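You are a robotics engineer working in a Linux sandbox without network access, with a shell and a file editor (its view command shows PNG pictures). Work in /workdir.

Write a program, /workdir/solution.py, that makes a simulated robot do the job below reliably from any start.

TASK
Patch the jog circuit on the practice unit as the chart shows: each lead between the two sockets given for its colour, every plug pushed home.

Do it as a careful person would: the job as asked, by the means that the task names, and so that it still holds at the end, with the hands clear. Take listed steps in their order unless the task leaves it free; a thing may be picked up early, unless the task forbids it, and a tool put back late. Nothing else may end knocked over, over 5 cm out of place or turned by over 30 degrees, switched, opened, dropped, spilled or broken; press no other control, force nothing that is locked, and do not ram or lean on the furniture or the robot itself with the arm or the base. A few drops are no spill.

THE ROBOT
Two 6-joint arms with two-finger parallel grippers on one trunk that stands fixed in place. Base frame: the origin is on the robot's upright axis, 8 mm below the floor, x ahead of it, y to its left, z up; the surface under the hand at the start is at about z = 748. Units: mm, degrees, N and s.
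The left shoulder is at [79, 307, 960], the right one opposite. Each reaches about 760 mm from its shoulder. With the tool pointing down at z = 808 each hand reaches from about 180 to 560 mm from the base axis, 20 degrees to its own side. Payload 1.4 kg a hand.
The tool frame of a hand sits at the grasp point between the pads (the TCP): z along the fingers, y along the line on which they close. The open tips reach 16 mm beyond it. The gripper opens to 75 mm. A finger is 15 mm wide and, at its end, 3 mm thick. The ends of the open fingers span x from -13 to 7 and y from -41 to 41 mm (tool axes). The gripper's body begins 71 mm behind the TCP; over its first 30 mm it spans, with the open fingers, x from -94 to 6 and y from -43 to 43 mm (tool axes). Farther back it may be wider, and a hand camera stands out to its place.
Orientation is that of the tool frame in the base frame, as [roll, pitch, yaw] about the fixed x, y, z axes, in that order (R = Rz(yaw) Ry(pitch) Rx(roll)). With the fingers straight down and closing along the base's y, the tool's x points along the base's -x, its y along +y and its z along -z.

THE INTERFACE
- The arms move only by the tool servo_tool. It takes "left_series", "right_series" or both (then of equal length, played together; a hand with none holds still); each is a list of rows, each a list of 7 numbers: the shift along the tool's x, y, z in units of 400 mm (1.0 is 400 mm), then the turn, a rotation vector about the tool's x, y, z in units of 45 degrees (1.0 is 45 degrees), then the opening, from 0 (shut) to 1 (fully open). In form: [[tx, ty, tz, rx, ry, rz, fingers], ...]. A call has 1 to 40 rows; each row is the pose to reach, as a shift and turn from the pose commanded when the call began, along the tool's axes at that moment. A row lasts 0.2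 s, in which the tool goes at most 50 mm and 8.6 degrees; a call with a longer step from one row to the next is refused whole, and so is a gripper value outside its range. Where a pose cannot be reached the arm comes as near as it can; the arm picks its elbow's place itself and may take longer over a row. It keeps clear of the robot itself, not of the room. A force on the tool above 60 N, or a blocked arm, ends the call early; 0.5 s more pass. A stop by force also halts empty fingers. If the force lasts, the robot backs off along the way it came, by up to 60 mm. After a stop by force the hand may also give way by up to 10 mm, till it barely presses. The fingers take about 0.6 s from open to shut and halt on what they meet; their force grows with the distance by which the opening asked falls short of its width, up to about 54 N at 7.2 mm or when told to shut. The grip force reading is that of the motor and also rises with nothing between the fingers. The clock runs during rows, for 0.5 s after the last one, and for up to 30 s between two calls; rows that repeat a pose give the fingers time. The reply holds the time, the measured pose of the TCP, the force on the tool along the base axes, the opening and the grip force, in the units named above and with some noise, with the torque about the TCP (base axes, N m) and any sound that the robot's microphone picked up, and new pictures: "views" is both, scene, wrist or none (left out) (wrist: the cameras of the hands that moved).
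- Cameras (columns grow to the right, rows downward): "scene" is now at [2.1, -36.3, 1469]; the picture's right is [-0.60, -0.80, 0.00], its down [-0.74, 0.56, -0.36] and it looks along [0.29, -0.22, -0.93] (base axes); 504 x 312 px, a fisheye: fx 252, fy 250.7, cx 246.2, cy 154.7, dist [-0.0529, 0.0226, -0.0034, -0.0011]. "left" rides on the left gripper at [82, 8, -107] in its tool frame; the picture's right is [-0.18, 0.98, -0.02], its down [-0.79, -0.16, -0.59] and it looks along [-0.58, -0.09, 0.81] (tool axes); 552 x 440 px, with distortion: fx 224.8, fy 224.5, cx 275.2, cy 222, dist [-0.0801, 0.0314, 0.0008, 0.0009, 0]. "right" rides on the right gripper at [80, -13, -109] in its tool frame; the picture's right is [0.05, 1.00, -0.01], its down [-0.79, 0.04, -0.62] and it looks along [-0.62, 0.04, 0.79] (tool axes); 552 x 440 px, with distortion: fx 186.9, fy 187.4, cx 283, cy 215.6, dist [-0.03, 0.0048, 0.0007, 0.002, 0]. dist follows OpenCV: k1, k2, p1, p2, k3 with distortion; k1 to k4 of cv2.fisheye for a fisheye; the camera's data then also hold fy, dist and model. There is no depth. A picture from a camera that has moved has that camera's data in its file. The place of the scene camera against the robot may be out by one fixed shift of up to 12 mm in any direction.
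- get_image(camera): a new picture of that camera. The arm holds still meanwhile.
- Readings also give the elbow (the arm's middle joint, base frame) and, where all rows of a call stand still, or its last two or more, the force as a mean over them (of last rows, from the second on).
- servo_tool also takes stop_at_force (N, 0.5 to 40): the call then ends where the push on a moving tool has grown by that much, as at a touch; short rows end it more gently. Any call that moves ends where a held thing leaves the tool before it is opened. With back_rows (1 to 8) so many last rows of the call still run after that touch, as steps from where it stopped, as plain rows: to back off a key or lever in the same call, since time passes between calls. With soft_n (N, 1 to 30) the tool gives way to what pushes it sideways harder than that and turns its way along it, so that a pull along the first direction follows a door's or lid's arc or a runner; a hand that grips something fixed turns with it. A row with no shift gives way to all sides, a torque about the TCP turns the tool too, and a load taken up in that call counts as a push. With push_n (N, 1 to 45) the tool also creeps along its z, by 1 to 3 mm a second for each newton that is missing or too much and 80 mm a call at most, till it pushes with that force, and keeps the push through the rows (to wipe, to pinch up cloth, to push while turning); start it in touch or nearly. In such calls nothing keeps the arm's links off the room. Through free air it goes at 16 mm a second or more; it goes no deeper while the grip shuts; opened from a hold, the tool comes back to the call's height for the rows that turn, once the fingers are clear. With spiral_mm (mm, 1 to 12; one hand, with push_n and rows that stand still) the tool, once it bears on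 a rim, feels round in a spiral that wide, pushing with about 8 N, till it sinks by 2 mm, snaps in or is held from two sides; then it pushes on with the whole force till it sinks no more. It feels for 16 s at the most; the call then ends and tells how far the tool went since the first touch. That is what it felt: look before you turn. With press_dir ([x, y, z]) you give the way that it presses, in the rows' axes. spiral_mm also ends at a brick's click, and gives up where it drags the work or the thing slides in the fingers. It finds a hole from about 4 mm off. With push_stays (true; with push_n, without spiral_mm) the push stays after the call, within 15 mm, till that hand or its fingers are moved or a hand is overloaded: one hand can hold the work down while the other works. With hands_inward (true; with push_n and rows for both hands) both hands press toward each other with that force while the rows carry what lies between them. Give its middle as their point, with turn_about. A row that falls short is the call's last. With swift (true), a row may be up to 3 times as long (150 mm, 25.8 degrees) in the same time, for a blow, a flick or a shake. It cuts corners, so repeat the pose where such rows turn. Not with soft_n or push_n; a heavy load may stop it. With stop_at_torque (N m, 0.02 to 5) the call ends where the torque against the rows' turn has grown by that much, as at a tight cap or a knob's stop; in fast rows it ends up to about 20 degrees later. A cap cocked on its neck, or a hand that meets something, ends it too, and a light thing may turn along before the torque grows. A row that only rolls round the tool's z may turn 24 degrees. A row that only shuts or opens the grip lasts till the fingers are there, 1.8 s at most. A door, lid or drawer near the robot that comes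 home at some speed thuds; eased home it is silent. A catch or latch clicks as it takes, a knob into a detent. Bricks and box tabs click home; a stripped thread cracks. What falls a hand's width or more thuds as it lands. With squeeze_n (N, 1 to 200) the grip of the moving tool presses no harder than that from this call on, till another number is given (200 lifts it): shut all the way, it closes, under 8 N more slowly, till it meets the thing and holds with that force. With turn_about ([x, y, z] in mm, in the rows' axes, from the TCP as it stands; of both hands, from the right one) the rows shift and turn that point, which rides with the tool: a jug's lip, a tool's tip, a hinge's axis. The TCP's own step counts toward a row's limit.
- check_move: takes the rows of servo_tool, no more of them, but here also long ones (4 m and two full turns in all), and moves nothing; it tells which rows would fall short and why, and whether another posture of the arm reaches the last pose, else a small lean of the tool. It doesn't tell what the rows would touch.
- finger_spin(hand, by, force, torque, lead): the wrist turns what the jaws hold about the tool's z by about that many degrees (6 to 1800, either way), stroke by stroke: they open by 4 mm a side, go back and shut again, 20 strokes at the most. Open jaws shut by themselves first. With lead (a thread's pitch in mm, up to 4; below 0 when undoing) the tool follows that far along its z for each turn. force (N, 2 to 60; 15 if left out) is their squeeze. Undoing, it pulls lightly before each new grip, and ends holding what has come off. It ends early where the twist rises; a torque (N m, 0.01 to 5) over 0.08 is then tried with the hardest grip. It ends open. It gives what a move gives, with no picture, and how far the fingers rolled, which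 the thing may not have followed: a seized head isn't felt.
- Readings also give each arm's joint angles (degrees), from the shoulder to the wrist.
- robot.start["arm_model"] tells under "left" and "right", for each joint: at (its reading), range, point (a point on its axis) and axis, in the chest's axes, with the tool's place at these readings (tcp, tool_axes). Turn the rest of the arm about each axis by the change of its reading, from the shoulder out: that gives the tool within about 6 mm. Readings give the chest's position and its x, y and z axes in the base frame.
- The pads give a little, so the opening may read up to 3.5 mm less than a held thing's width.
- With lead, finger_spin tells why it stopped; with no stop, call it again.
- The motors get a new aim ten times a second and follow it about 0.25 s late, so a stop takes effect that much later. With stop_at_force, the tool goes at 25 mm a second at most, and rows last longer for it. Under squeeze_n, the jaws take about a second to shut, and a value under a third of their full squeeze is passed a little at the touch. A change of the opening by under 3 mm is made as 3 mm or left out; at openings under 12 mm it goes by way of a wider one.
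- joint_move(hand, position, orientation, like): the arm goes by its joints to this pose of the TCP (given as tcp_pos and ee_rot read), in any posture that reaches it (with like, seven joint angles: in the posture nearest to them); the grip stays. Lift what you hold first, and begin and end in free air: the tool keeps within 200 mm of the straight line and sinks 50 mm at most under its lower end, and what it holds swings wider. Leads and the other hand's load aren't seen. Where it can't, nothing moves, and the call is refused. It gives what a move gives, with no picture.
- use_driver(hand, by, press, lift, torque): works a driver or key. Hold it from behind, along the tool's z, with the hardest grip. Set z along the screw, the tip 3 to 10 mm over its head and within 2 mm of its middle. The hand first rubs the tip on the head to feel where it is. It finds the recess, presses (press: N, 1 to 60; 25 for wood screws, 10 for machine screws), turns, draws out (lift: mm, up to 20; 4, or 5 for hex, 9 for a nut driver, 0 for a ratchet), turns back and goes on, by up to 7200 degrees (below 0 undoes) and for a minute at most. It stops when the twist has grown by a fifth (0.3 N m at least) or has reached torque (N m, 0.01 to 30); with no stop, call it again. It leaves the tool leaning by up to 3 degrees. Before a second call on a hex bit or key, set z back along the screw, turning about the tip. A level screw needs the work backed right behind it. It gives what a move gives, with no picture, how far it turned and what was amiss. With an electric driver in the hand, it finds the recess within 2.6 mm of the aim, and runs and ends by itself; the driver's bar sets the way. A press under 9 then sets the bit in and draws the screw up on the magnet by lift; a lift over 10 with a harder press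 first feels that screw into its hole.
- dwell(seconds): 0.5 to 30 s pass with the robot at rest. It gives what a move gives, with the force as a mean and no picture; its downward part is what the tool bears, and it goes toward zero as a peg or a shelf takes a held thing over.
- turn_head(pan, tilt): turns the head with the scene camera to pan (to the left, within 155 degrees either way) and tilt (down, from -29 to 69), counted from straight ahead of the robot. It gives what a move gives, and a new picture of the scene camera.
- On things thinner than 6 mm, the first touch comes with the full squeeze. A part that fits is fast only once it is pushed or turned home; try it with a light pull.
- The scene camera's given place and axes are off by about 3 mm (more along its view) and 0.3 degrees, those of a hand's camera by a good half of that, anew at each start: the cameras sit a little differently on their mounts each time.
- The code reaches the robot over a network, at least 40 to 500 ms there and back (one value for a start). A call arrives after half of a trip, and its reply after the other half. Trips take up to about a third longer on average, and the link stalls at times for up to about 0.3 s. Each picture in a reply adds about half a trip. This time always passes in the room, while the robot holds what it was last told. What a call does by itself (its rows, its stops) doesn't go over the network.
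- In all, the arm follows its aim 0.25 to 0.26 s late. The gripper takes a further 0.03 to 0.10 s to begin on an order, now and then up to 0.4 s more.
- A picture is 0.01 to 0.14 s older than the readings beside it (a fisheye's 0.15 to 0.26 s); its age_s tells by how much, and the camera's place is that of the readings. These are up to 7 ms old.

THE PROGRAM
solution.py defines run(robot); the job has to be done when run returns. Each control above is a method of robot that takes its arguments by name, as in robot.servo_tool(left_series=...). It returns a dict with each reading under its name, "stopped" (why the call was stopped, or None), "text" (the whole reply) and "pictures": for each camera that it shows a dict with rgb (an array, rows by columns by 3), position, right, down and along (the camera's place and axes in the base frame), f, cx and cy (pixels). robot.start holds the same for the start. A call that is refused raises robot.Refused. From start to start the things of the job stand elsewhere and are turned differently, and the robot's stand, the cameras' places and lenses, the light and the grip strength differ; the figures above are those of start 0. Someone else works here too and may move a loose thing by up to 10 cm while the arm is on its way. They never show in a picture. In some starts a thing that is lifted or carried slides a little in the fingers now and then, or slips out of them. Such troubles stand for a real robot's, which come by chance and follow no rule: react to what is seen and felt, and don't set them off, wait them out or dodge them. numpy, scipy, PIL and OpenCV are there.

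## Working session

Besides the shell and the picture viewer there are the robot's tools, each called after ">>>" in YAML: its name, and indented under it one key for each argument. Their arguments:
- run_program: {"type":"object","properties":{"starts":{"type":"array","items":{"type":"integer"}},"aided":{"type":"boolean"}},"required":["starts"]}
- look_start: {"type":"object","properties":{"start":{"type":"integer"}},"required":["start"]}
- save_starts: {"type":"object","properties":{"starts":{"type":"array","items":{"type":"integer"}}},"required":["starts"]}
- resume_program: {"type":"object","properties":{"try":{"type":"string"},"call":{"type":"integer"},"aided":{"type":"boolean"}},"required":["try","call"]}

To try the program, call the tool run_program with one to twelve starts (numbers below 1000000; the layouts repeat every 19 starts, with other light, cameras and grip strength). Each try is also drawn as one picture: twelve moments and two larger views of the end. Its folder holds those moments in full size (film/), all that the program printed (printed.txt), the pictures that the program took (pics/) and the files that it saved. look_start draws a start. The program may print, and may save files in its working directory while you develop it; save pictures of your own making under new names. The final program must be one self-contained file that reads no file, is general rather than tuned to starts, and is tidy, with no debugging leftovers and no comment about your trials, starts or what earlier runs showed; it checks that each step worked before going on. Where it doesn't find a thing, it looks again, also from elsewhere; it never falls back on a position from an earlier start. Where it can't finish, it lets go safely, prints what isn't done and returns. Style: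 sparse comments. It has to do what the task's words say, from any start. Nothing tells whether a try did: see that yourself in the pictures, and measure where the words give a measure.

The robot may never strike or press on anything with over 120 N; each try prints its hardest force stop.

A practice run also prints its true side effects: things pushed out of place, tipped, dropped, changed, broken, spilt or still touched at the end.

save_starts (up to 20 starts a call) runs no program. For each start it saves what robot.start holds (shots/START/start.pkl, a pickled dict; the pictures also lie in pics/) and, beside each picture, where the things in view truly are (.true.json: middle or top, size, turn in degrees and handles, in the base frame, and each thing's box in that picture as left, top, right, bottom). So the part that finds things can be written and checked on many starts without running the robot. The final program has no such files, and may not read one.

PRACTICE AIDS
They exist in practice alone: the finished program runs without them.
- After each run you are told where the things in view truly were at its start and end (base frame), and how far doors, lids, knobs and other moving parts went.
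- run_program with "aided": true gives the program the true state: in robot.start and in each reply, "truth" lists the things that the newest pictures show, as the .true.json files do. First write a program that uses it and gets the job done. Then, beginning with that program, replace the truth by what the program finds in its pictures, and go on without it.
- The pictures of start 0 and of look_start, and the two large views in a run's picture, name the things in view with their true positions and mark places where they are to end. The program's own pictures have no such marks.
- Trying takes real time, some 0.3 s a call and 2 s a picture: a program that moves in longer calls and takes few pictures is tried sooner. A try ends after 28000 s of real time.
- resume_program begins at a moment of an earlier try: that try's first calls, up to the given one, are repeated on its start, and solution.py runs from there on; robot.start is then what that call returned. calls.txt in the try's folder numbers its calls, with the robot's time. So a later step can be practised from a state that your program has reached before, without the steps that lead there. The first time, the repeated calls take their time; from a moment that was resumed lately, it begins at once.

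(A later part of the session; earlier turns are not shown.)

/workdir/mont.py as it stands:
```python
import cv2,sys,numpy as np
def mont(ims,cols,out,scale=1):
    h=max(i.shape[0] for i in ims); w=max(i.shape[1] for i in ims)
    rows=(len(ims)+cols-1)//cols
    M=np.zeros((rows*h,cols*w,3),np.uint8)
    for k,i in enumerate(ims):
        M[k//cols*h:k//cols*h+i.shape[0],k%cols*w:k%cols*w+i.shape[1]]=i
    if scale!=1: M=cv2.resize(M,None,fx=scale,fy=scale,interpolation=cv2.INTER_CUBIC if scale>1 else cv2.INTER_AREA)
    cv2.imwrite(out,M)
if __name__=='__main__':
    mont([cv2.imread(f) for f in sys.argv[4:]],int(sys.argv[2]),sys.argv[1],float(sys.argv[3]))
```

View /workdir/v/a.png

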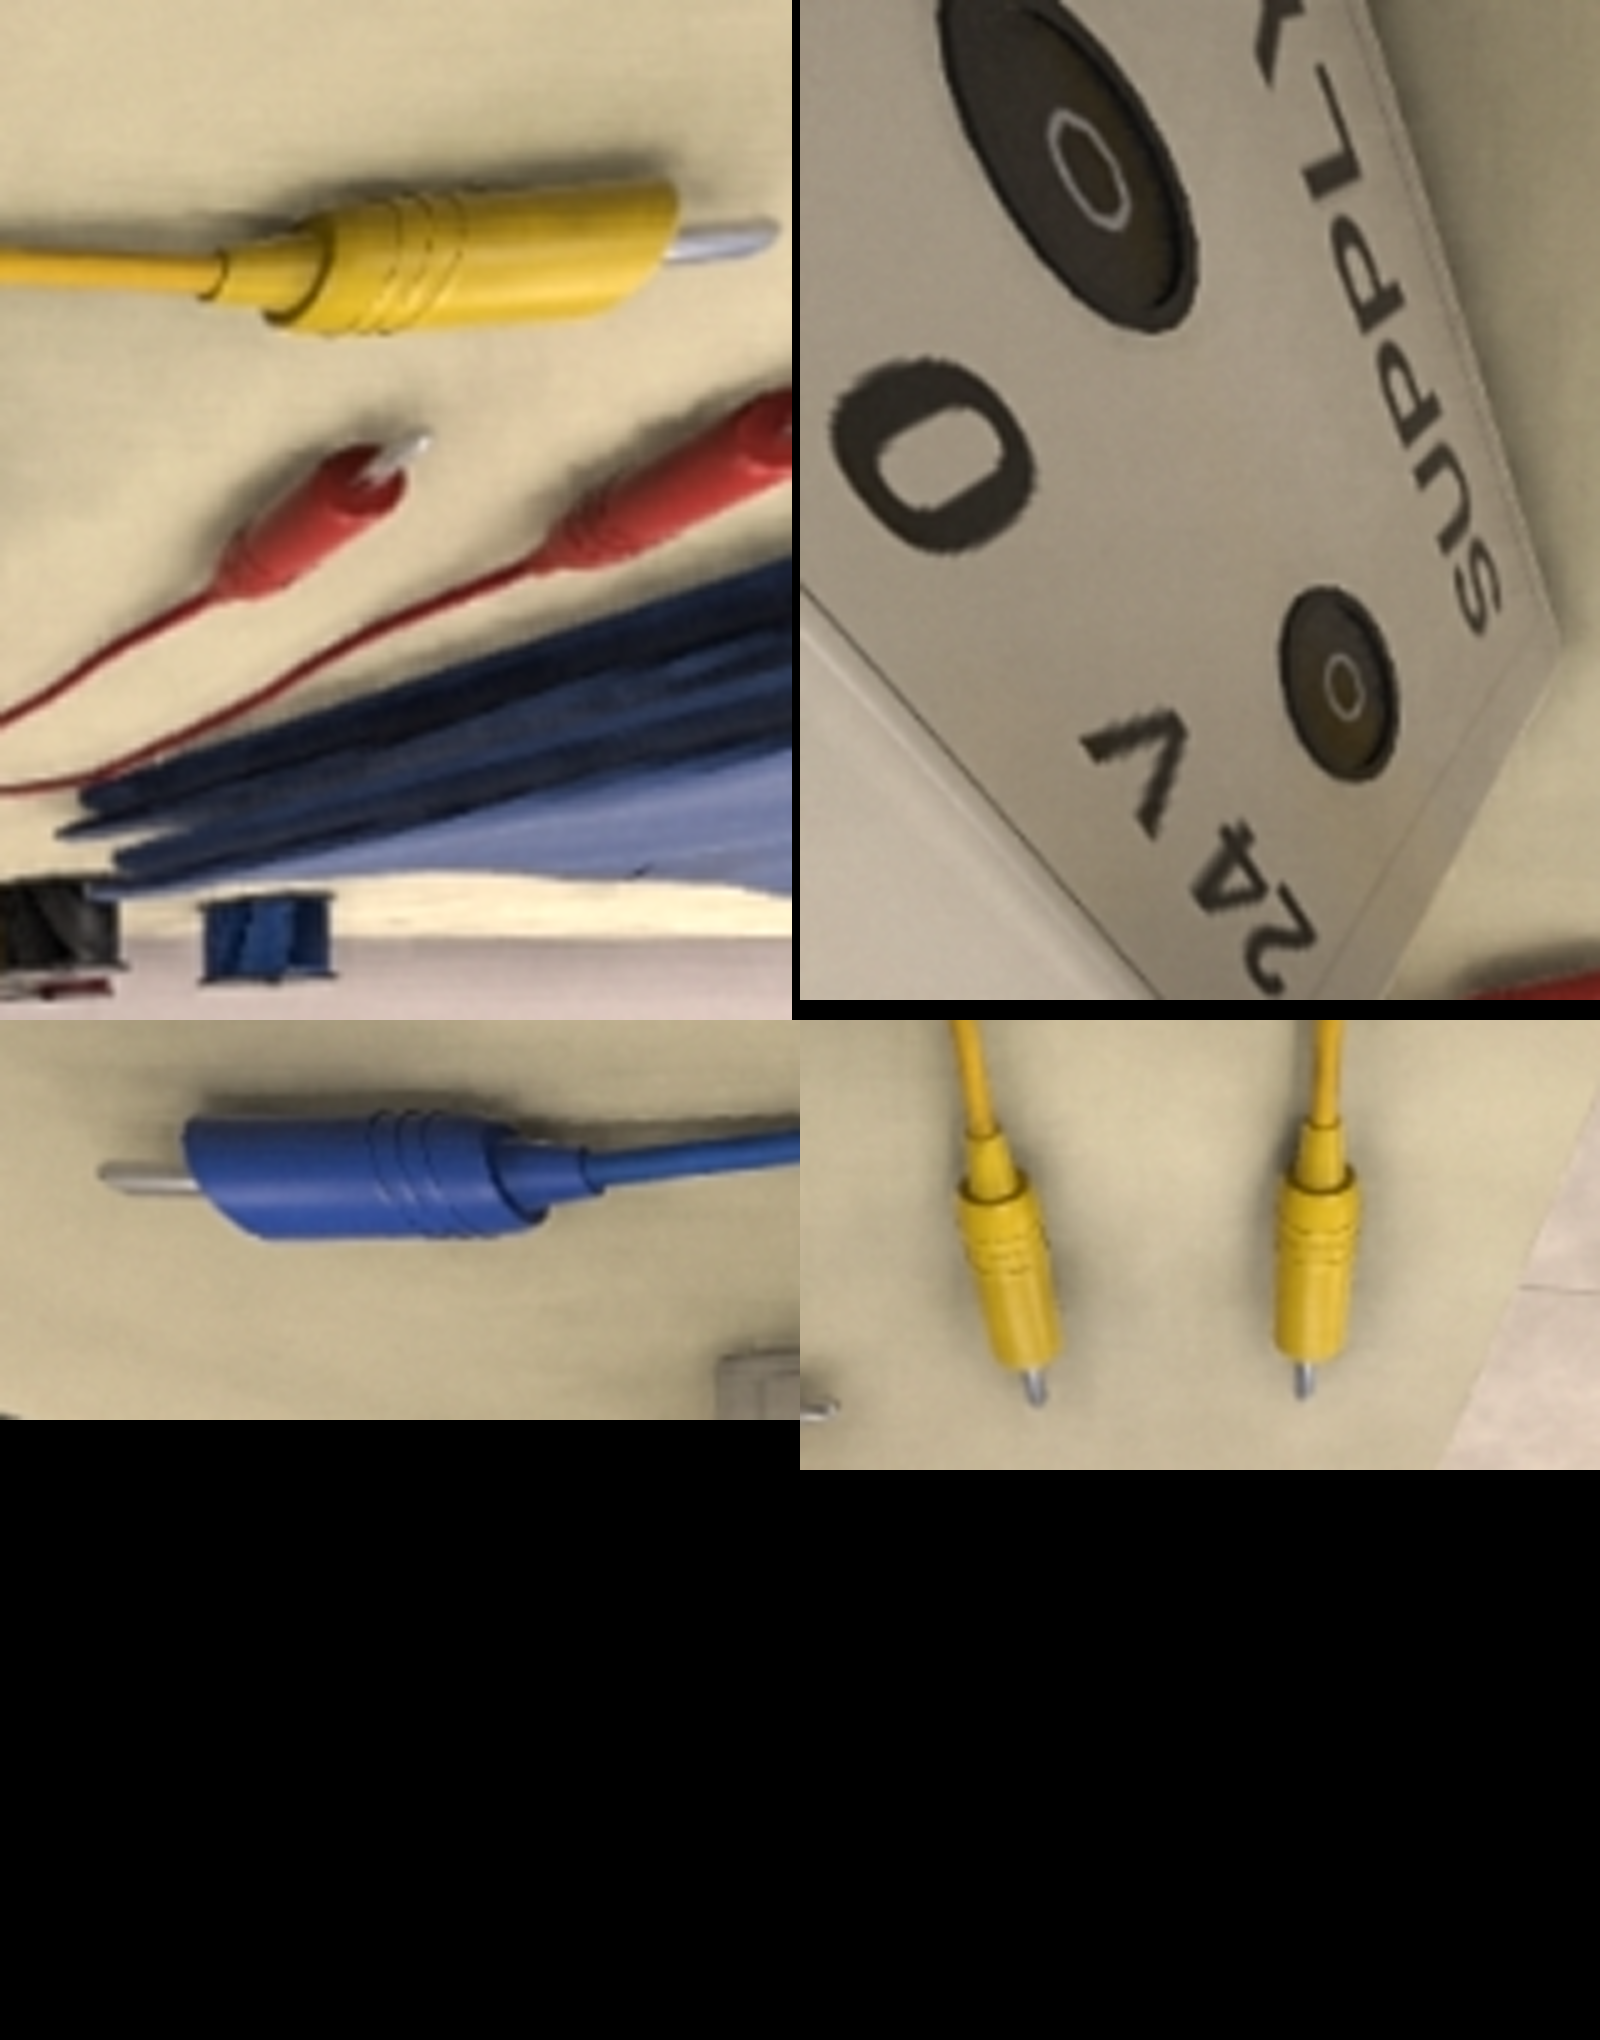

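```bash
cd /workdir; cat > u.py <<'E'
import numpy as np, cv2, pickle, json
from scipy.spatial.transform import Rotation as Rot
from scipy.optimize import least_squares
from mont import mont
np.set_printoptions(precision=2,suppress=True,linewidth=170)
def Rof(r): return Rot.from_euler('xyz',r,degrees=True).as_matrix()
class Cam:
    def __init__(s,p):
        s.rgb=p['rgb']; s.p=np.array(p['position'],float)
        U,_,V=np.linalg.svd(np.array([p['right'],p['down'],p['along']]).T); s.R=U@V
        s.f=np.array([p['f'],p['fy']]); s.c=np.array([p['cx'],p['cy']]); s.d=np.array(p['dist'],float); s.fish=p['model']=='fisheye'
        s.K=np.array([[s.f[0],0,s.c[0]],[0,s.f[1],s.c[1]],[0,0,1]])
    def pix(s,q):
        x,y,z=q[...,0],q[...,1],q[...,2]; d=s.d
        if s.fish:
            r=np.hypot(x,y)+1e-9; t=np.arctan2(r,z); k=t*(1+d[0]*t**2+d[1]*t**4+d[2]*t**6+d[3]*t**8)/r
            return np.stack([x*k,y*k],-1)*s.f+s.c
        x=x/z;y=y/z;r=x*x+y*y;k=1+d[0]*r+d[1]*r*r+d[4]*r**3
        return np.stack([x*k+2*d[2]*x*y+d[3]*(r+2*x*x),y*k+d[2]*(r+2*y*y)+2*d[3]*x*y],-1)*s.f+s.c
    def proj(s,P): return s.pix((np.asarray(P,float)-s.p)@s.R)
    def rayc(s,uv):
        uv=np.asarray(uv,float); a=uv.reshape(-1,1,2)
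        n=cv2.fisheye.undistortPoints(a,s.K,s.d) if s.fish else cv2.undistortPointsIter(a,s.K,s.d,None,None,(3,40,1e-8))
        n=n.reshape(uv.shape); v=np.concatenate([n,np.ones_like(n[...,:1])],-1); return v/np.linalg.norm(v,axis=-1,keepdims=True)
    def ray(s,uv): return s.rayc(uv)@s.R.T
    def sample(s,uv):
        uv=uv.astype(np.float32); return cv2.remap(s.rgb,uv[...,0],uv[...,1],cv2.INTER_CUBIC)
def save(n,rgb): cv2.imwrite(n,np.ascontiguousarray(rgb[...,::-1]) if rgb.ndim==3 else rgb)
E
python3 - <<'E'
from u import *
for s in range(19):
    st=pickle.load(open(f'shots/{s}/start.pkl','rb'))
    o=[]
    for h in('left','right'):
        c=Cam(st['pictures'][h]); R=Rof(st[h+'_ee_rot']); p=np.array(st[h+'_tcp_pos'])
        o+= [R.T@(c.p-p),R.T@c.R[:,2],c.f[0]]
    print(s,*o, st['left_ee_rot'],st['right_ee_rot'],st['chest position'])
log=pickle.load(open('runs/002_start3/log.pkl','rb'))
ims=[]
Y,Z=np.meshgrid(np.arange(350,-110,-.3),np.arange(850,720,-.3))
P=np.stack([Y*0+453,Y,Z],-1)
for r in log:
    for k,p in r['pictures'].items():
        c=Cam(p); ims.append(c.sample(c.proj(P))[...,::-1])
mont([ims[i] for i in (0,2,6,7)],1,'v/a.png')
E
```

```text
0 [  82.97   10.01 -105.22] [-0.58 -0.09  0.81] 224.8 [  81.21  -13.08 -109.2 ] [-0.62  0.04  0.79] 186.9 [179.5, 0.0, -179.8] [179.8, -0.1, -179.9] [0.1, -0.1, 959.9]
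1 [  75.96   12.4  -105.02] [-0.64 -0.11  0.76] 222.5 [  86.5   -10.78 -112.11] [-0.66  0.02  0.75] 212.2 [179.6, 0.0, -179.8] [-179.5, 0.0, 180.0] [-0.0, -0.2, 960.0]
2 [  84.51    5.26 -107.87] [-0.6  -0.1   0.79] 236.0 [  76.47   -5.89 -107.31] [-0.55  0.01  0.83] 215.1 [179.7, 0.2, -179.8] [-179.4, -0.1, 179.8] [-0.0, 0.0, 959.9]
3 [  80.25   11.58 -107.28] [-0.56 -0.03  0.83] 210.3 [  82.18  -10.36 -110.62] [-0.6   0.03  0.8 ] 209.9 [179.7, 0.1, 179.8] [-179.6, 0.2, 179.8] [0.1, -0.0, 960.1]
4 [  80.76    5.77 -107.55] [-0.58 -0.    0.82] 206.6 [  85.55  -10.44 -109.15] [-0.66  0.05  0.75] 212.1 [-179.9, -0.4, 179.9] [-179.4, 0.1, 179.6] [0.0, 0.0, 960.2]
5 [  83.93    4.77 -104.43] [-0.65 -0.    0.76] 211.1 [  86.24  -12.85 -112.7 ] [-0.55  0.02  0.83] 207.3 [179.6, -0.3, -179.7] [180.0, 0.4, -179.9] [0.1, -0.0, 960.1]
6 [  84.53   11.54 -107.53] [-0.55 -0.05  0.84] 238.7 [  82.73   -9.76 -108.84] [-0.59  0.05  0.81] 182.8 [179.9, 0.1, 179.9] [-180.0, 0.1, -179.9] [-0.2, 0.1, 960.2]
7 [  80.06   13.43 -108.66] [-0.58 -0.01  0.81] 257.7 [  82.34  -11.93 -108.74] [-0.63 -0.01  0.78] 180.6 [-179.9, 0.1, 179.8] [179.8, 0.0, -179.8] [-0.1, 0.0, 960.0]
8 [  83.5     3.85 -109.62] [-0.55  0.    0.84] 217.2 [  83.9    -1.97 -107.09] [-0.65  0.03  0.76] 195.3 [179.5, 0.1, -179.8] [-179.4, 0.0, 179.9] [-0.1, -0.0, 960.0]
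9 [  81.45   14.92 -107.37] [-0.6  -0.05  0.8 ] 225.0 [  76.77  -11.79 -108.97] [-0.58  0.11  0.81] 290.0 [179.5, 0.0, -179.8] [-179.5, -0.1, 179.9] [0.1, -0.0, 959.9]
10 [  81.06    8.72 -105.2 ] [-0.61 -0.13  0.78] 186.5 [  79.99   -5.28 -107.46] [-0.55  0.07  0.83] 202.1 [179.6, -0.1, -179.8] [-179.5, 0.0, 179.9] [0.1, 0.1, 960.2]
11 [  82.51   14.08 -107.11] [-0.66 -0.04  0.75] 197.4 [  76.16  -12.75 -107.28] [-0.56  0.09  0.82] 218.5 [-179.8, -0.1, 179.9] [-179.9, 0.3, -179.9] [0.1, 0.1, 959.9]
12 [  80.14   14.68 -106.18] [-0.63  0.01  0.77] 248.3 [  87.06  -10.87 -111.31] [-0.65  0.03  0.76] 203.2 [179.7, -0.1, 179.8] [-179.5, -0.2, 179.8] [0.0, 0.1, 959.9]
13 [  86.04   11.63 -109.66] [-0.66 -0.07  0.75] 242.3 [  81.45   -9.01 -108.88] [-0.55 -0.    0.84] 196.8 [-179.7, 0.0, 179.8] [-180.0, 0.2, -179.8] [0.1, -0.1, 960.0]
14 [  83.56   12.93 -108.57] [-0.59 -0.09  0.8 ] 177.8 [  85.12   -4.12 -110.42] [-0.63  0.    0.78] 222.4 [179.4, 0.0, -179.8] [179.8, 0.0, -179.8] [-0.0, -0.1, 960.0]
15 [  85.29    8.4  -108.83] [-0.56 -0.12  0.82] 201.9 [  76.24  -12.3  -107.5 ] [-0.56  0.1   0.82] 238.5 [179.5, 0.0, -179.9] [179.7, 0.1, -179.9] [-0.1, -0.1, 959.9]
16 [  77.35   10.86 -107.65] [-0.55  0.01  0.83] 185.0 [  85.73   -7.43 -108.47] [-0.59  0.02  0.81] 178.6 [179.2, 2.3, 179.9] [-179.8, 0.2, -179.9] [-0.1, 0.1, 960.0]
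17 [  77.82    9.5  -105.03] [-0.54 -0.1   0.84] 223.7 [  86.02  -10.37 -110.24] [-0.6   0.05  0.8 ] 188.7 [-179.8, 0.0, 179.9] [179.8, 0.0, -179.9] [0.0, -0.1, 960.0]
18 [  88.16    9.98 -109.85] [-0.66 -0.12  0.74] 195.5 [  79.98   -3.02 -110.66] [-0.62  0.06  0.79] 208.2 [179.9, 0.3, 179.8] [-180.0, -0.1, 179.7] [-0.0, -0.1, 960.0]
```

View /workdir/v/a.png

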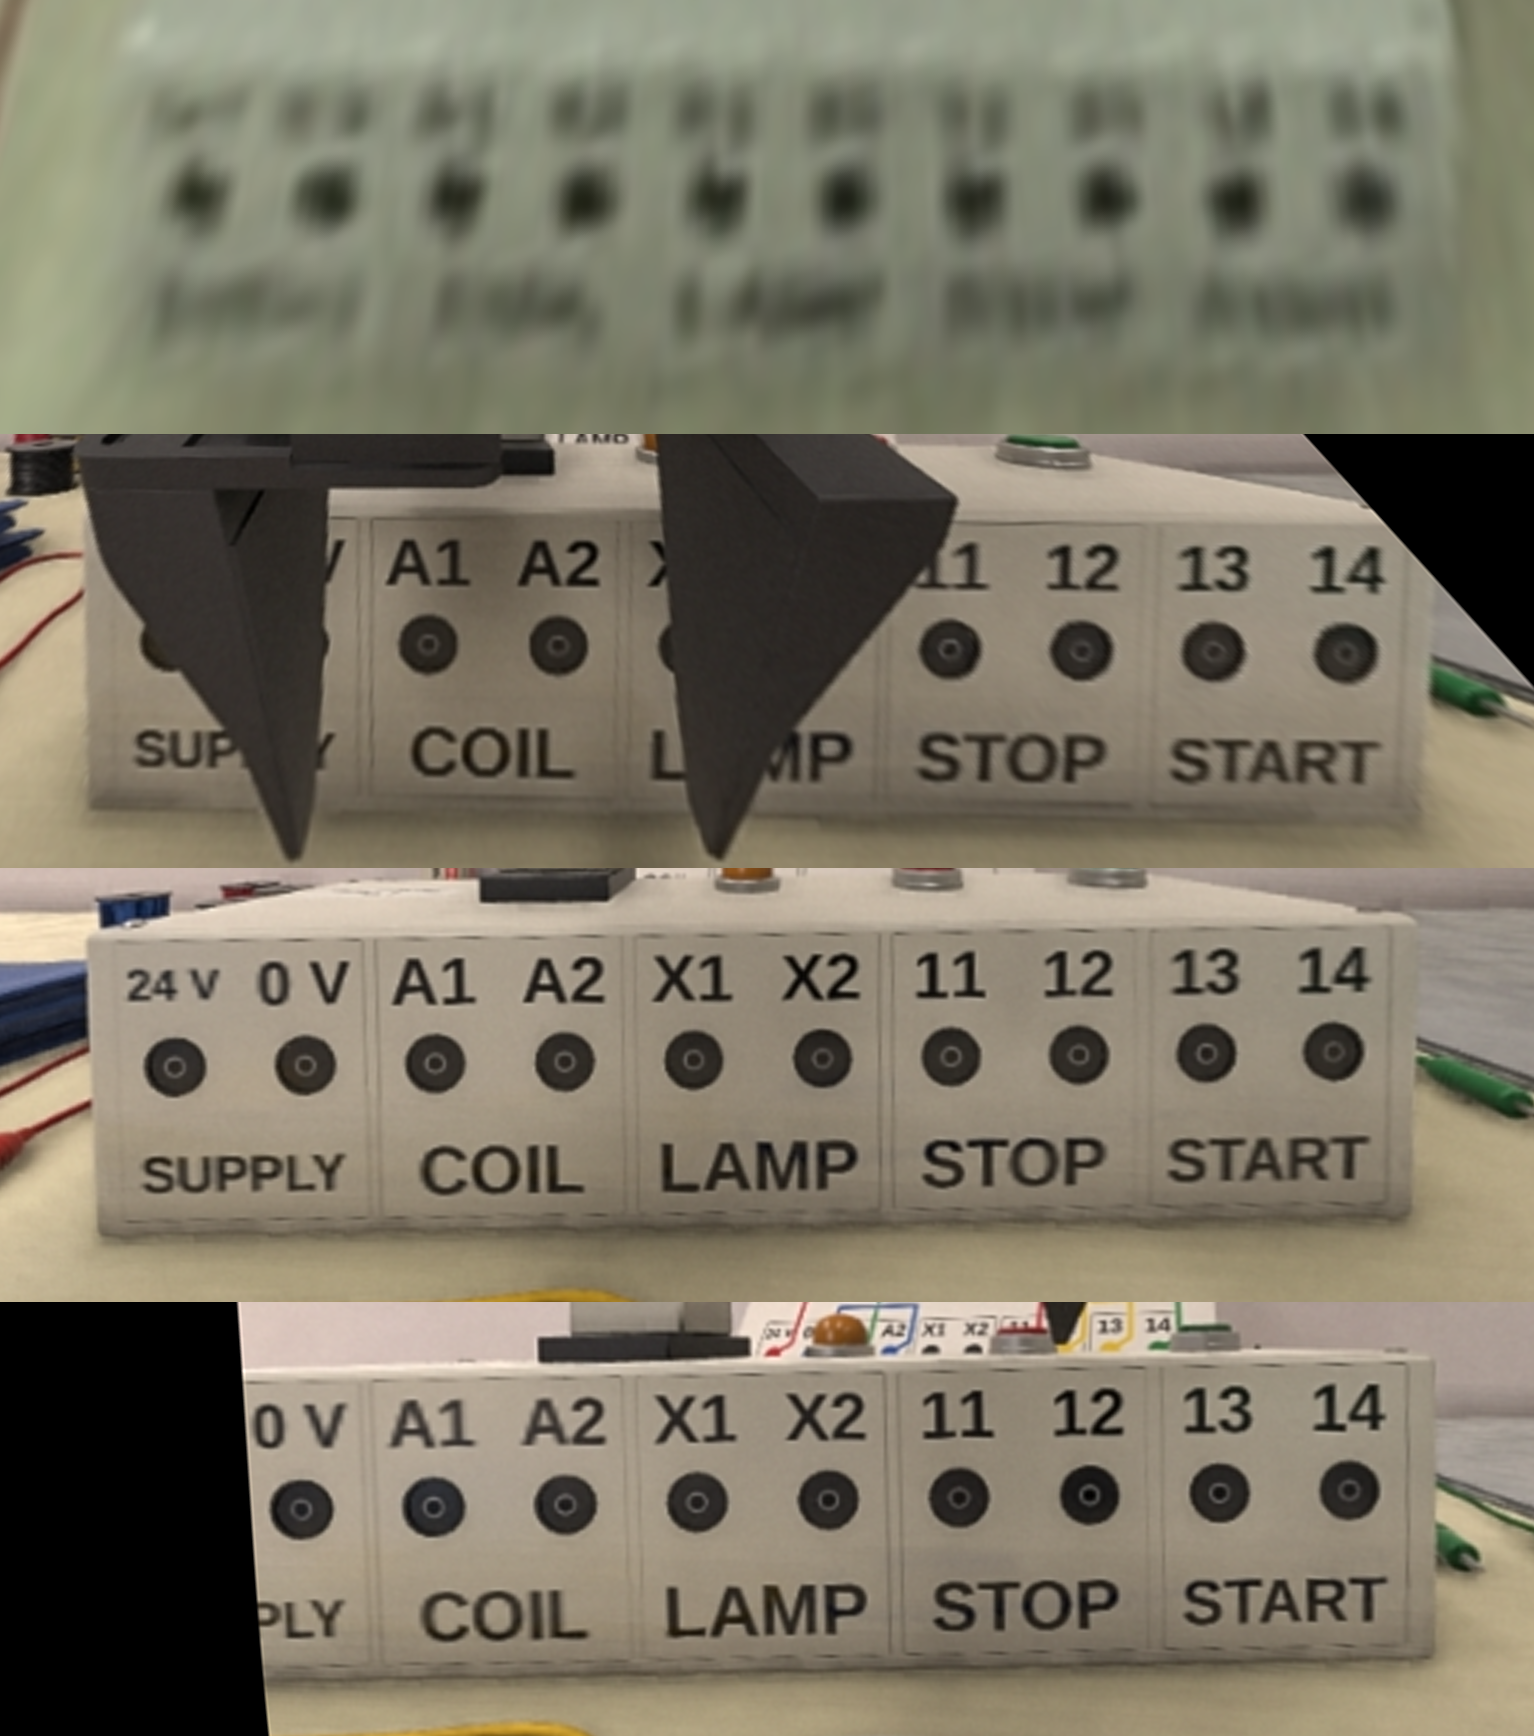

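```bash
cd /workdir; cat > solution.py <<'E'
import numpy as np, pickle, os, time
from scipy.spatial.transform import Rotation as Rot
def Rof(r): return Rot.from_euler('xyz',r,degrees=True).as_matrix()
R0=np.diag([-1.,1,-1])
def ori(yaw,tilt): return Rot.from_euler('ZY',[yaw,-tilt],degrees=True).as_matrix()@R0
def run(robot):
    s=robot.start
    cmd={h:[np.array(s[h+'_tcp_pos']),Rof(s[h+'_ee_rot'])] for h in('left','right')}
    log=[]
    def go(h,p,R,g,views='none',**kw):
        p0,Ra=cmd[h]; d=Ra.T@(np.array(p)-p0); w=Rot.from_matrix(Ra.T@R).as_rotvec(degrees=True)
        n=int(max(np.linalg.norm(d)/30,np.linalg.norm(w)/7,1))+1
        rows=[[*(d*k/n/400),*(w*k/n/45),g] for k in list(range(1,n+1))+[n,n]]
        r=robot.servo_tool(**{h+'_series':rows},views=views,**kw)
        cmd[h]=[np.array(p,float),R]
        print('CMD',h,p,r[h+'_tcp_pos'],r[h+'_ee_rot'],r[h+'_joint angles'],r['stopped'])
        log.append(r)
        return r
    go('left',[380,260,900],ori(0,50),0,'wrist')
    for y in (290,230,170,110,50,-10):
        go('left',[430,y,850],ori(0,65),0.0,'wrist')
    go('left',[400,50,870],ori(-30,50),0.0,'wrist')
    go('left',[400,150,870],ori(-30,40),0.0,'wrist')
    go('left',[400,170,870],ori(25,50),0.0,'wrist')
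    go('left',[460,123,900],ori(0,35),0.0,'wrist')
    go('left',[380,123,900],ori(0,65),0.0,'wrist')
    go('left',[380,0,930],ori(0,0),0.0,'wrist')
    go('right',[330,-250,1020],ori(70,50),0.0)
    go('right',[360,-140,1040],ori(85,70),0.0,'wrist')
    go('right',[360,-90,1000],ori(85,80),0.0,'wrist')
    go('right',[360,-90,960],ori(85,80),0.0,'wrist')
    go('right',[360,-160,1000],ori(85,80),0.0,'wrist')
    go('left',[380,0,930],ori(0,0),1,'wrist'); log.append(robot.get_image(camera='right'))
    go('left',[380,0,930],ori(-60,0),1); log.append(robot.get_image(camera='right'))
    go('left',[380,0,930],ori(60,0),.16); log.append(robot.get_image(camera='right'))
    pickle.dump(log,open('log.pkl','wb'))
E
```

```text
(no output)
```

>>> run_program:
  starts: [3]

```text
start 3: the program ran to its end; ended at 45 s after 24 calls; force stops 0; side effects: none; picture: runs/003_start3/film.png
truly, at the start (base frame, mm): red practice lead middle [589.0, 452.0, 735.0]; red practice plug middle [470.0, 396.0, 739.0], turned 106.0 degrees; red practice plug middle [456.0, 444.0, 739.0], turned 106.0 degrees; yellow practice lead middle [397.0, 232.0, 735.0]; yellow practice plug middle [361.0, 360.0, 739.0], turned 5.0 degrees; yellow practice plug middle [411.0, 364.0, 739.0], turned 5.0 degrees; green practice lead middle [650.0, -199.0, 735.0]; green practice plug middle [530.0, -142.0, 739.0], turned -104.0 degrees; green practice plug middle [517.0, -191.0, 739.0], turned -104.0 degrees; blue practice lead middle [384.0, 41.0, 735.0]; blue practice plug middle [345.0, -86.0, 739.0], turned -6.0 degrees; blue practice plug middle [395.0, -91.0, 739.0], turned -6.0 degrees; red coil middle [206.0, -489.0, 758.0], turned -177.0 degrees; practice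 unit middle [515.0, 123.0, 794.0], turned -90.0 degrees; practice stop button middle [530.0, 44.0, 836.0], slid to -0.0 (shut 0.0, open 3.0); practice start button middle [530.0, -34.0, 836.0], slid to -0.0 (shut 0.0, open 3.0)
truly, at the end (base frame, mm): red practice lead middle [589.0, 452.0, 735.0]; red practice plug middle [470.0, 396.0, 739.0], turned 106.0 degrees; red practice plug middle [456.0, 444.0, 739.0], turned 106.0 degrees; yellow practice lead middle [397.0, 232.0, 735.0]; yellow practice plug middle [361.0, 360.0, 739.0], turned 5.0 degrees; yellow practice plug middle [411.0, 364.0, 739.0], turned 5.0 degrees; green practice lead middle [650.0, -199.0, 735.0]; green practice plug middle [530.0, -142.0, 739.0], turned -104.0 degrees; green practice plug middle [517.0, -191.0, 739.0], turned -104.0 degrees; blue practice lead middle [384.0, 41.0, 735.0]; blue practice plug middle [345.0, -86.0, 739.0], turned -6.0 degrees; blue practice plug middle [395.0, -91.0, 739.0], turned -6.0 degrees; practice start button middle [530.0, -34.0, 836.0], slid to -0.0 (shut 0.0, open 3.0); practice stop button middle [530.0, 44.0, 836.0], slid to -0.0 (shut 0.0, open 3.0); practice unit middle [515.0, 123.0, 794.0], turned -90.0 degrees; red coil middle [206.0, -489.0, 758.0], turned -177.0 degrees
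truly, parts that move: practice stop button slides from 0 (shut) to 3 (open) mm: -0 at the start, -0 to -0 on the way, -0 at the end; practice start button slides from 0 (shut) to 3 (open) mm: -0 at the start, -0 to -0 on the way, -0 at the end
CMD left [380, 260, 900] [379.6, 259.7, 899.8] [-179.9, 49.7, 179.8] [10.2, -15.5, 0.0, 148.9, -2.7, 97.5, 6.5] None
CMD left [430, 290, 850] [429.8, 289.8, 850.1] [-179.9, 65.1, -179.7] [2.6, 9.7, 0.0, 159.2, -53.9, 92.5, 1.2] None
CMD left [430, 230, 850] [430.0, 229.6, 850.4] [179.8, 65.3, 179.7] [16.5, 11.2, 0.0, 156.8, -52.4, 104.9, 6.9] None
CMD left [430, 170, 850] [429.5, 170.2, 850.1] [179.7, 65.2, 179.6] [28.7, 14.1, 0.0, 151.2, -47.4, 115.7, 12.8] None
CMD left [430, 110, 850] [429.8, 110.3, 849.7] [179.7, 65.1, 179.6] [38.6, 18.7, 0.0, 142.5, -40.6, 124.4, 18.4] None
CMD left [430, 50, 850] [429.7, 50.1, 850.6] [179.9, 65.1, 179.7] [46.5, 24.2, 0.0, 131.7, -32.0, 131.0, 23.7] None
CMD left [430, -10, 850] [429.8, -9.8, 850.3] [-179.9, 65.1, 179.9] [52.5, 31.0, 0.0, 118.8, -22.5, 135.9, 28.6] None
CMD left [400, 50, 870] [400.6, 50.3, 869.8] [179.9, 50.1, 150.3] [38.3, 11.5, 0.0, 131.8, -13.2, 96.7, 5.5] None
CMD left [400, 150, 870] [400.5, 149.8, 870.6] [-179.9, 40.2, 150.4] [22.3, 4.7, 0.0, 132.9, 2.4, 85.2, -5.6] None
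CMD left [400, 170, 870] [400.2, 170.0, 870.2] [180.0, 50.0, -155.3] [34.4, 8.6, 0.0, 130.8, 9.1, 131.1, 47.0] None
CMD left [460, 123, 900] [460.1, 122.1, 900.7] [-179.8, 35.3, -179.6] [27.6, 19.2, 0.0, 104.2, 24.6, 105.5, 23.4] None
CMD left [380, 123, 900] [379.0, 122.3, 899.6] [-179.7, 64.7, -179.7] [43.4, -1.6, 0.0, 148.7, -24.2, 128.4, 22.1] None
CMD left [380, 0, 930] [381.3, -0.3, 930.4] [-179.9, 0.4, -180.0] [39.5, 50.1, 0.0, 44.1, 85.4, 90.1, 39.5] None
CMD right [330, -250, 1020] [329.7, -250.8, 1019.7] [-179.9, 49.8, -110.3] [-10.4, -10.4, 0.0, 111.1, 67.7, 41.2, -74.8] None
CMD right [360, -140, 1040] [360.0, -140.7, 1040.2] [-179.3, 69.6, -94.5] [3.9, -2.8, 0.0, 110.3, 49.5, 22.2, -65.6] None
CMD right [360, -90, 1000] [360.4, -90.6, 999.4] [-178.3, 79.9, -93.4] [10.7, -3.7, 0.0, 133.7, -7.0, 18.7, -31.9] None
CMD right [360, -90, 960] [360.2, -90.4, 959.4] [-179.9, 80.0, -95.0] [10.7, 1.7, 0.0, 139.0, -17.6, 18.6, -31.7] None
CMD right [360, -160, 1000] [360.7, -160.0, 999.4] [-179.7, 79.8, -94.8] [-3.0, 3.0, 0.0, 118.9, 47.2, 10.4, -79.0] None
CMD left [380, 0, 930] [380.8, -0.6, 930.0] [-179.9, 0.4, -180.0] [39.5, 50.0, 0.0, 44.5, 85.1, 90.2, 39.5] None
CMD left [380, 0, 930] [379.6, 0.8, 928.6] [179.8, 0.4, 120.2] [44.7, 53.2, 0.0, 39.0, 87.4, 90.1, -15.1] None
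CMD left [380, 0, 930] [378.8, 1.1, 929.1] [179.9, 0.6, 133.1] [43.5, 53.1, 0.0, 39.0, 87.3, 90.1, -3.4] None
```

>>> save_starts:
  starts: [19,22,38,41,35,37]

```text
shots/19: start.pkl, pics/000_scene.true.json, pics/000_right.true.json, pics/000_left.true.json
shots/22: start.pkl, pics/000_scene.true.json, pics/000_right.true.json, pics/000_left.true.json
shots/38: start.pkl, pics/000_scene.true.json, pics/000_right.true.json, pics/000_left.true.json
shots/41: start.pkl, pics/000_scene.true.json, pics/000_right.true.json, pics/000_left.true.json
shots/35: start.pkl, pics/000_scene.true.json, pics/000_right.true.json, pics/000_left.true.json
shots/37: start.pkl, pics/000_scene.true.json, pics/000_right.true.json, pics/000_left.true.json
```

```bash
cd /workdir; python3 - <<'E'
from u import *
log=pickle.load(open('runs/003_start3/log.pkl','rb'))
print(log[-2]['text']); print([k for k in log[-2]]); print(log[-1].keys(), log[-1]['text'])
ims=[p['rgb'][...,::-1] for r in log for p in r['pictures'].values()]
mont(ims[10:12]+ims[13:18]+ims[18:],3,'v/a.png',1.1)
for s in (0,19,38,3,22,41,16,35,18,37):
    t=json.load(open(f'shots/{s}/pics/000_scene.true.json'))['things']
    st=pickle.load(open(f'shots/{s}/start.pkl','rb'))
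    print('==',s,st['left_tcp_pos'],st['right_tcp_pos'],st['head pan, tilt'])
    print([(x['name'][:1]+x['name'][-4:],x['centre'],x.get('size')[2],x.get('yaw')) for x in t if 'plug' in x['name'] or 'unit' in x['name']][::2])
E
```

```text
time: 45.0
left_tcp_pos: [378.8, 1.1, 929.1]
left_ee_rot: [179.9, 0.6, 133.1]
left_contact_force: [-2.1, 3.3, -0.5]
left_ft_torque: [-0.01, 0.01, -0.01]
left_grip_width: 11.8
left_grip_force: 0.1
left_joint angles: [43.5, 53.1, 0.0, 39.0, 87.3, 90.1, -3.4]
left_elbow: [228.0, 141.0, 1119.1]
left hand out of reach, approached as far as the arm can: row 3 (row 3: joint 4 at its end (1 is at the shoulder); short by 3.0 mm and 7.0 degrees)
right_tcp_pos: [360.7, -159.9, 999.4]
right_ee_rot: [-179.8, 79.8, -94.8]
right_contact_force: [-2.9, 1.6, 1.1]
right_ft_torque: [-0.02, -0.02, 0.01]
right_grip_width: 0.0
right_grip_force: 38.0
right_joint angles: [-3.0, 3.0, 0.0, 118.9, 47.2, 10.4, -79.0]
right_elbow: [94.2, -302.0, 1224.2]
left joints allow a turn about the tool's z of: [110.0, -120.0]
chest position: [0.1, -0.0, 960.1]
chest axes: [[1.0, 0.0, 0.0], [0.0, 1.0, 0.0], [0.0, 0.0, 1.0]]
head pan, tilt: [21.1, 60.8]
['stopped', 'text', 'time', 'left_tcp_pos', 'left_ee_rot', 'left_contact_force', 'left_ft_torque', 'left_grip_width', 'left_grip_force', 'left_joint angles', 'left_elbow', 'left hand out of reach, approached as far as the arm can', 'right_tcp_pos', 'right_ee_rot', 'right_contact_force', 'right_ft_torque', 'right_grip_width', 'right_grip_force', 'right_joint angles', 'right_elbow', "left joints allow a turn about the tool's z of", 'chest position', 'chest axes', 'head pan, tilt', 'pictures']
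dict_keys(['stopped', 'text', 'taken', 'pictures']) taken
== 0 [298.9, 399.6, 1004.8] [316.0, -236.3, 1028.8] [-37.0, 68.8]
[('rplug', [533.0, 101.0, 754.0], 49.0, 80.0), ('yplug', [364.0, 114.0, 754.0], 49.0, -9.0), ('gplug', [537.0, -404.0, 754.0], 49.0, -119.0), ('bplug', [362.0, -344.0, 754.0], 49.0, 8.0), ('punit', [520.0, -143.0, 810.0], 125.0, -92.0)]
== 19 [299.2, 400.1, 1005.0] [326.3, -221.5, 1006.7] [-22.3, 61.0]
[('rplug', [533.0, 101.0, 754.0], 49.0, 80.0), ('yplug', [364.0, 114.0, 754.0], 49.0, -9.0), ('gplug', [537.0, -404.0, 754.0], 49.0, -119.0), ('bplug', [362.0, -344.0, 754.0], 49.0, 8.0), ('punit', [520.0, -143.0, 810.0], 125.0, -92.0)]
== 38 [298.1, 398.8, 1004.7] [319.8, -231.0, 1006.7] [-39.4, 56.0]
[('rplug', [533.0, 101.0, 754.0], 49.0, 80.0), ('yplug', [364.0, 114.0, 754.0], 49.0, -9.0), ('gplug', [513.0, -447.0, 754.0], 49.0, -119.0), ('bplug', [412.0, -337.0, 754.0], 49.0, 8.0)]
== 3 [337.1, 294.2, 990.6] [294.0, -411.9, 989.8] [21.1, 60.8]
[('rplug', [470.0, 396.0, 739.0], 49.0, 106.0), ('yplug', [361.0, 360.0, 739.0], 49.0, 5.0), ('gplug', [530.0, -142.0, 739.0], 49.0, -104.0), ('bplug', [345.0, -86.0, 739.0], 49.0, -6.0), ('punit', [515.0, 123.0, 794.0], 124.0, -90.0)]
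== 22 [301.6, 256.8, 1023.1] [266.0, -62.5, 990.5] [37.7, 47.2]
[('rplug', [470.0, 396.0, 739.0], 49.0, 106.0), ('yplug', [361.0, 360.0, 739.0], 49.0, 5.0), ('gplug', [530.0, -142.0, 739.0], 49.0, -104.0), ('bplug', [345.0, -86.0, 739.0], 49.0, -6.0), ('punit', [515.0, 123.0, 794.0], 124.0, -90.0)]
== 41 [302.4, 254.1, 990.9] [291.9, -410.4, 989.8] [-4.3, 42.0]
[('rplug', [470.0, 396.0, 739.0], 49.0, 106.0), ('yplug', [361.0, 360.0, 739.0], 49.0, 5.0), ('gplug', [530.0, -142.0, 739.0], 49.0, -104.0), ('bplug', [345.0, -86.0, 739.0], 49.0, -6.0), ('punit', [515.0, 123.0, 794.0], 124.0, -90.0)]
== 16 [299.6, 355.9, 1031.1] [399.4, -301.1, 884.2] [42.5, 45.4]
[('rplug', [243.0, 545.0, 753.0], 45.0, 170.0), ('yplug', [204.0, 328.0, 753.0], 45.0, 49.0), ('gplug', [545.0, 174.0, 753.0], 45.0, -17.0), ('bplug', [425.0, 159.0, 753.0], 45.0, 30.0)]
== 35 [313.9, 347.7, 1001.5] [272.7, 1.0, 1001.6] [21.8, 45.4]
[('rplug', [243.0, 545.0, 753.0], 45.0, 170.0), ('yplug', [204.0, 328.0, 753.0], 45.0, 49.0), ('gplug', [545.0, 174.0, 753.0], 45.0, -17.0), ('bplug', [425.0, 159.0, 753.0], 45.0, 30.0), ('punit', [421.0, 407.0, 804.0], 115.0, -33.0)]
== 18 [307.5, 300.2, 1033.6] [272.2, -398.3, 1034.6] [-53.5, 46.1]
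[('rplug', [574.0, -135.0, 742.0], 47.0, 28.0), ('yplug', [434.0, -114.0, 742.0], 47.0, -83.0), ('gplug', [215.0, -503.0, 742.0], 47.0, -113.0), ('bplug', [181.0, -384.0, 742.0], 47.0, -27.0), ('punit', [440.0, -400.0, 796.0], 120.0, -129.0)]
== 37 [273.2, -11.5, 993.6] [291.0, -394.9, 993.2] [-64.9, 52.1]
[('rplug', [574.0, -135.0, 742.0], 47.0, 28.0), ('yplug', [434.0, -114.0, 742.0], 47.0, -83.0), ('gplug', [215.0, -503.0, 742.0], 47.0, -113.0), ('bplug', [181.0, -384.0, 742.0], 47.0, -27.0), ('punit', [440.0, -400.0, 796.0], 120.0, -129.0)]
```

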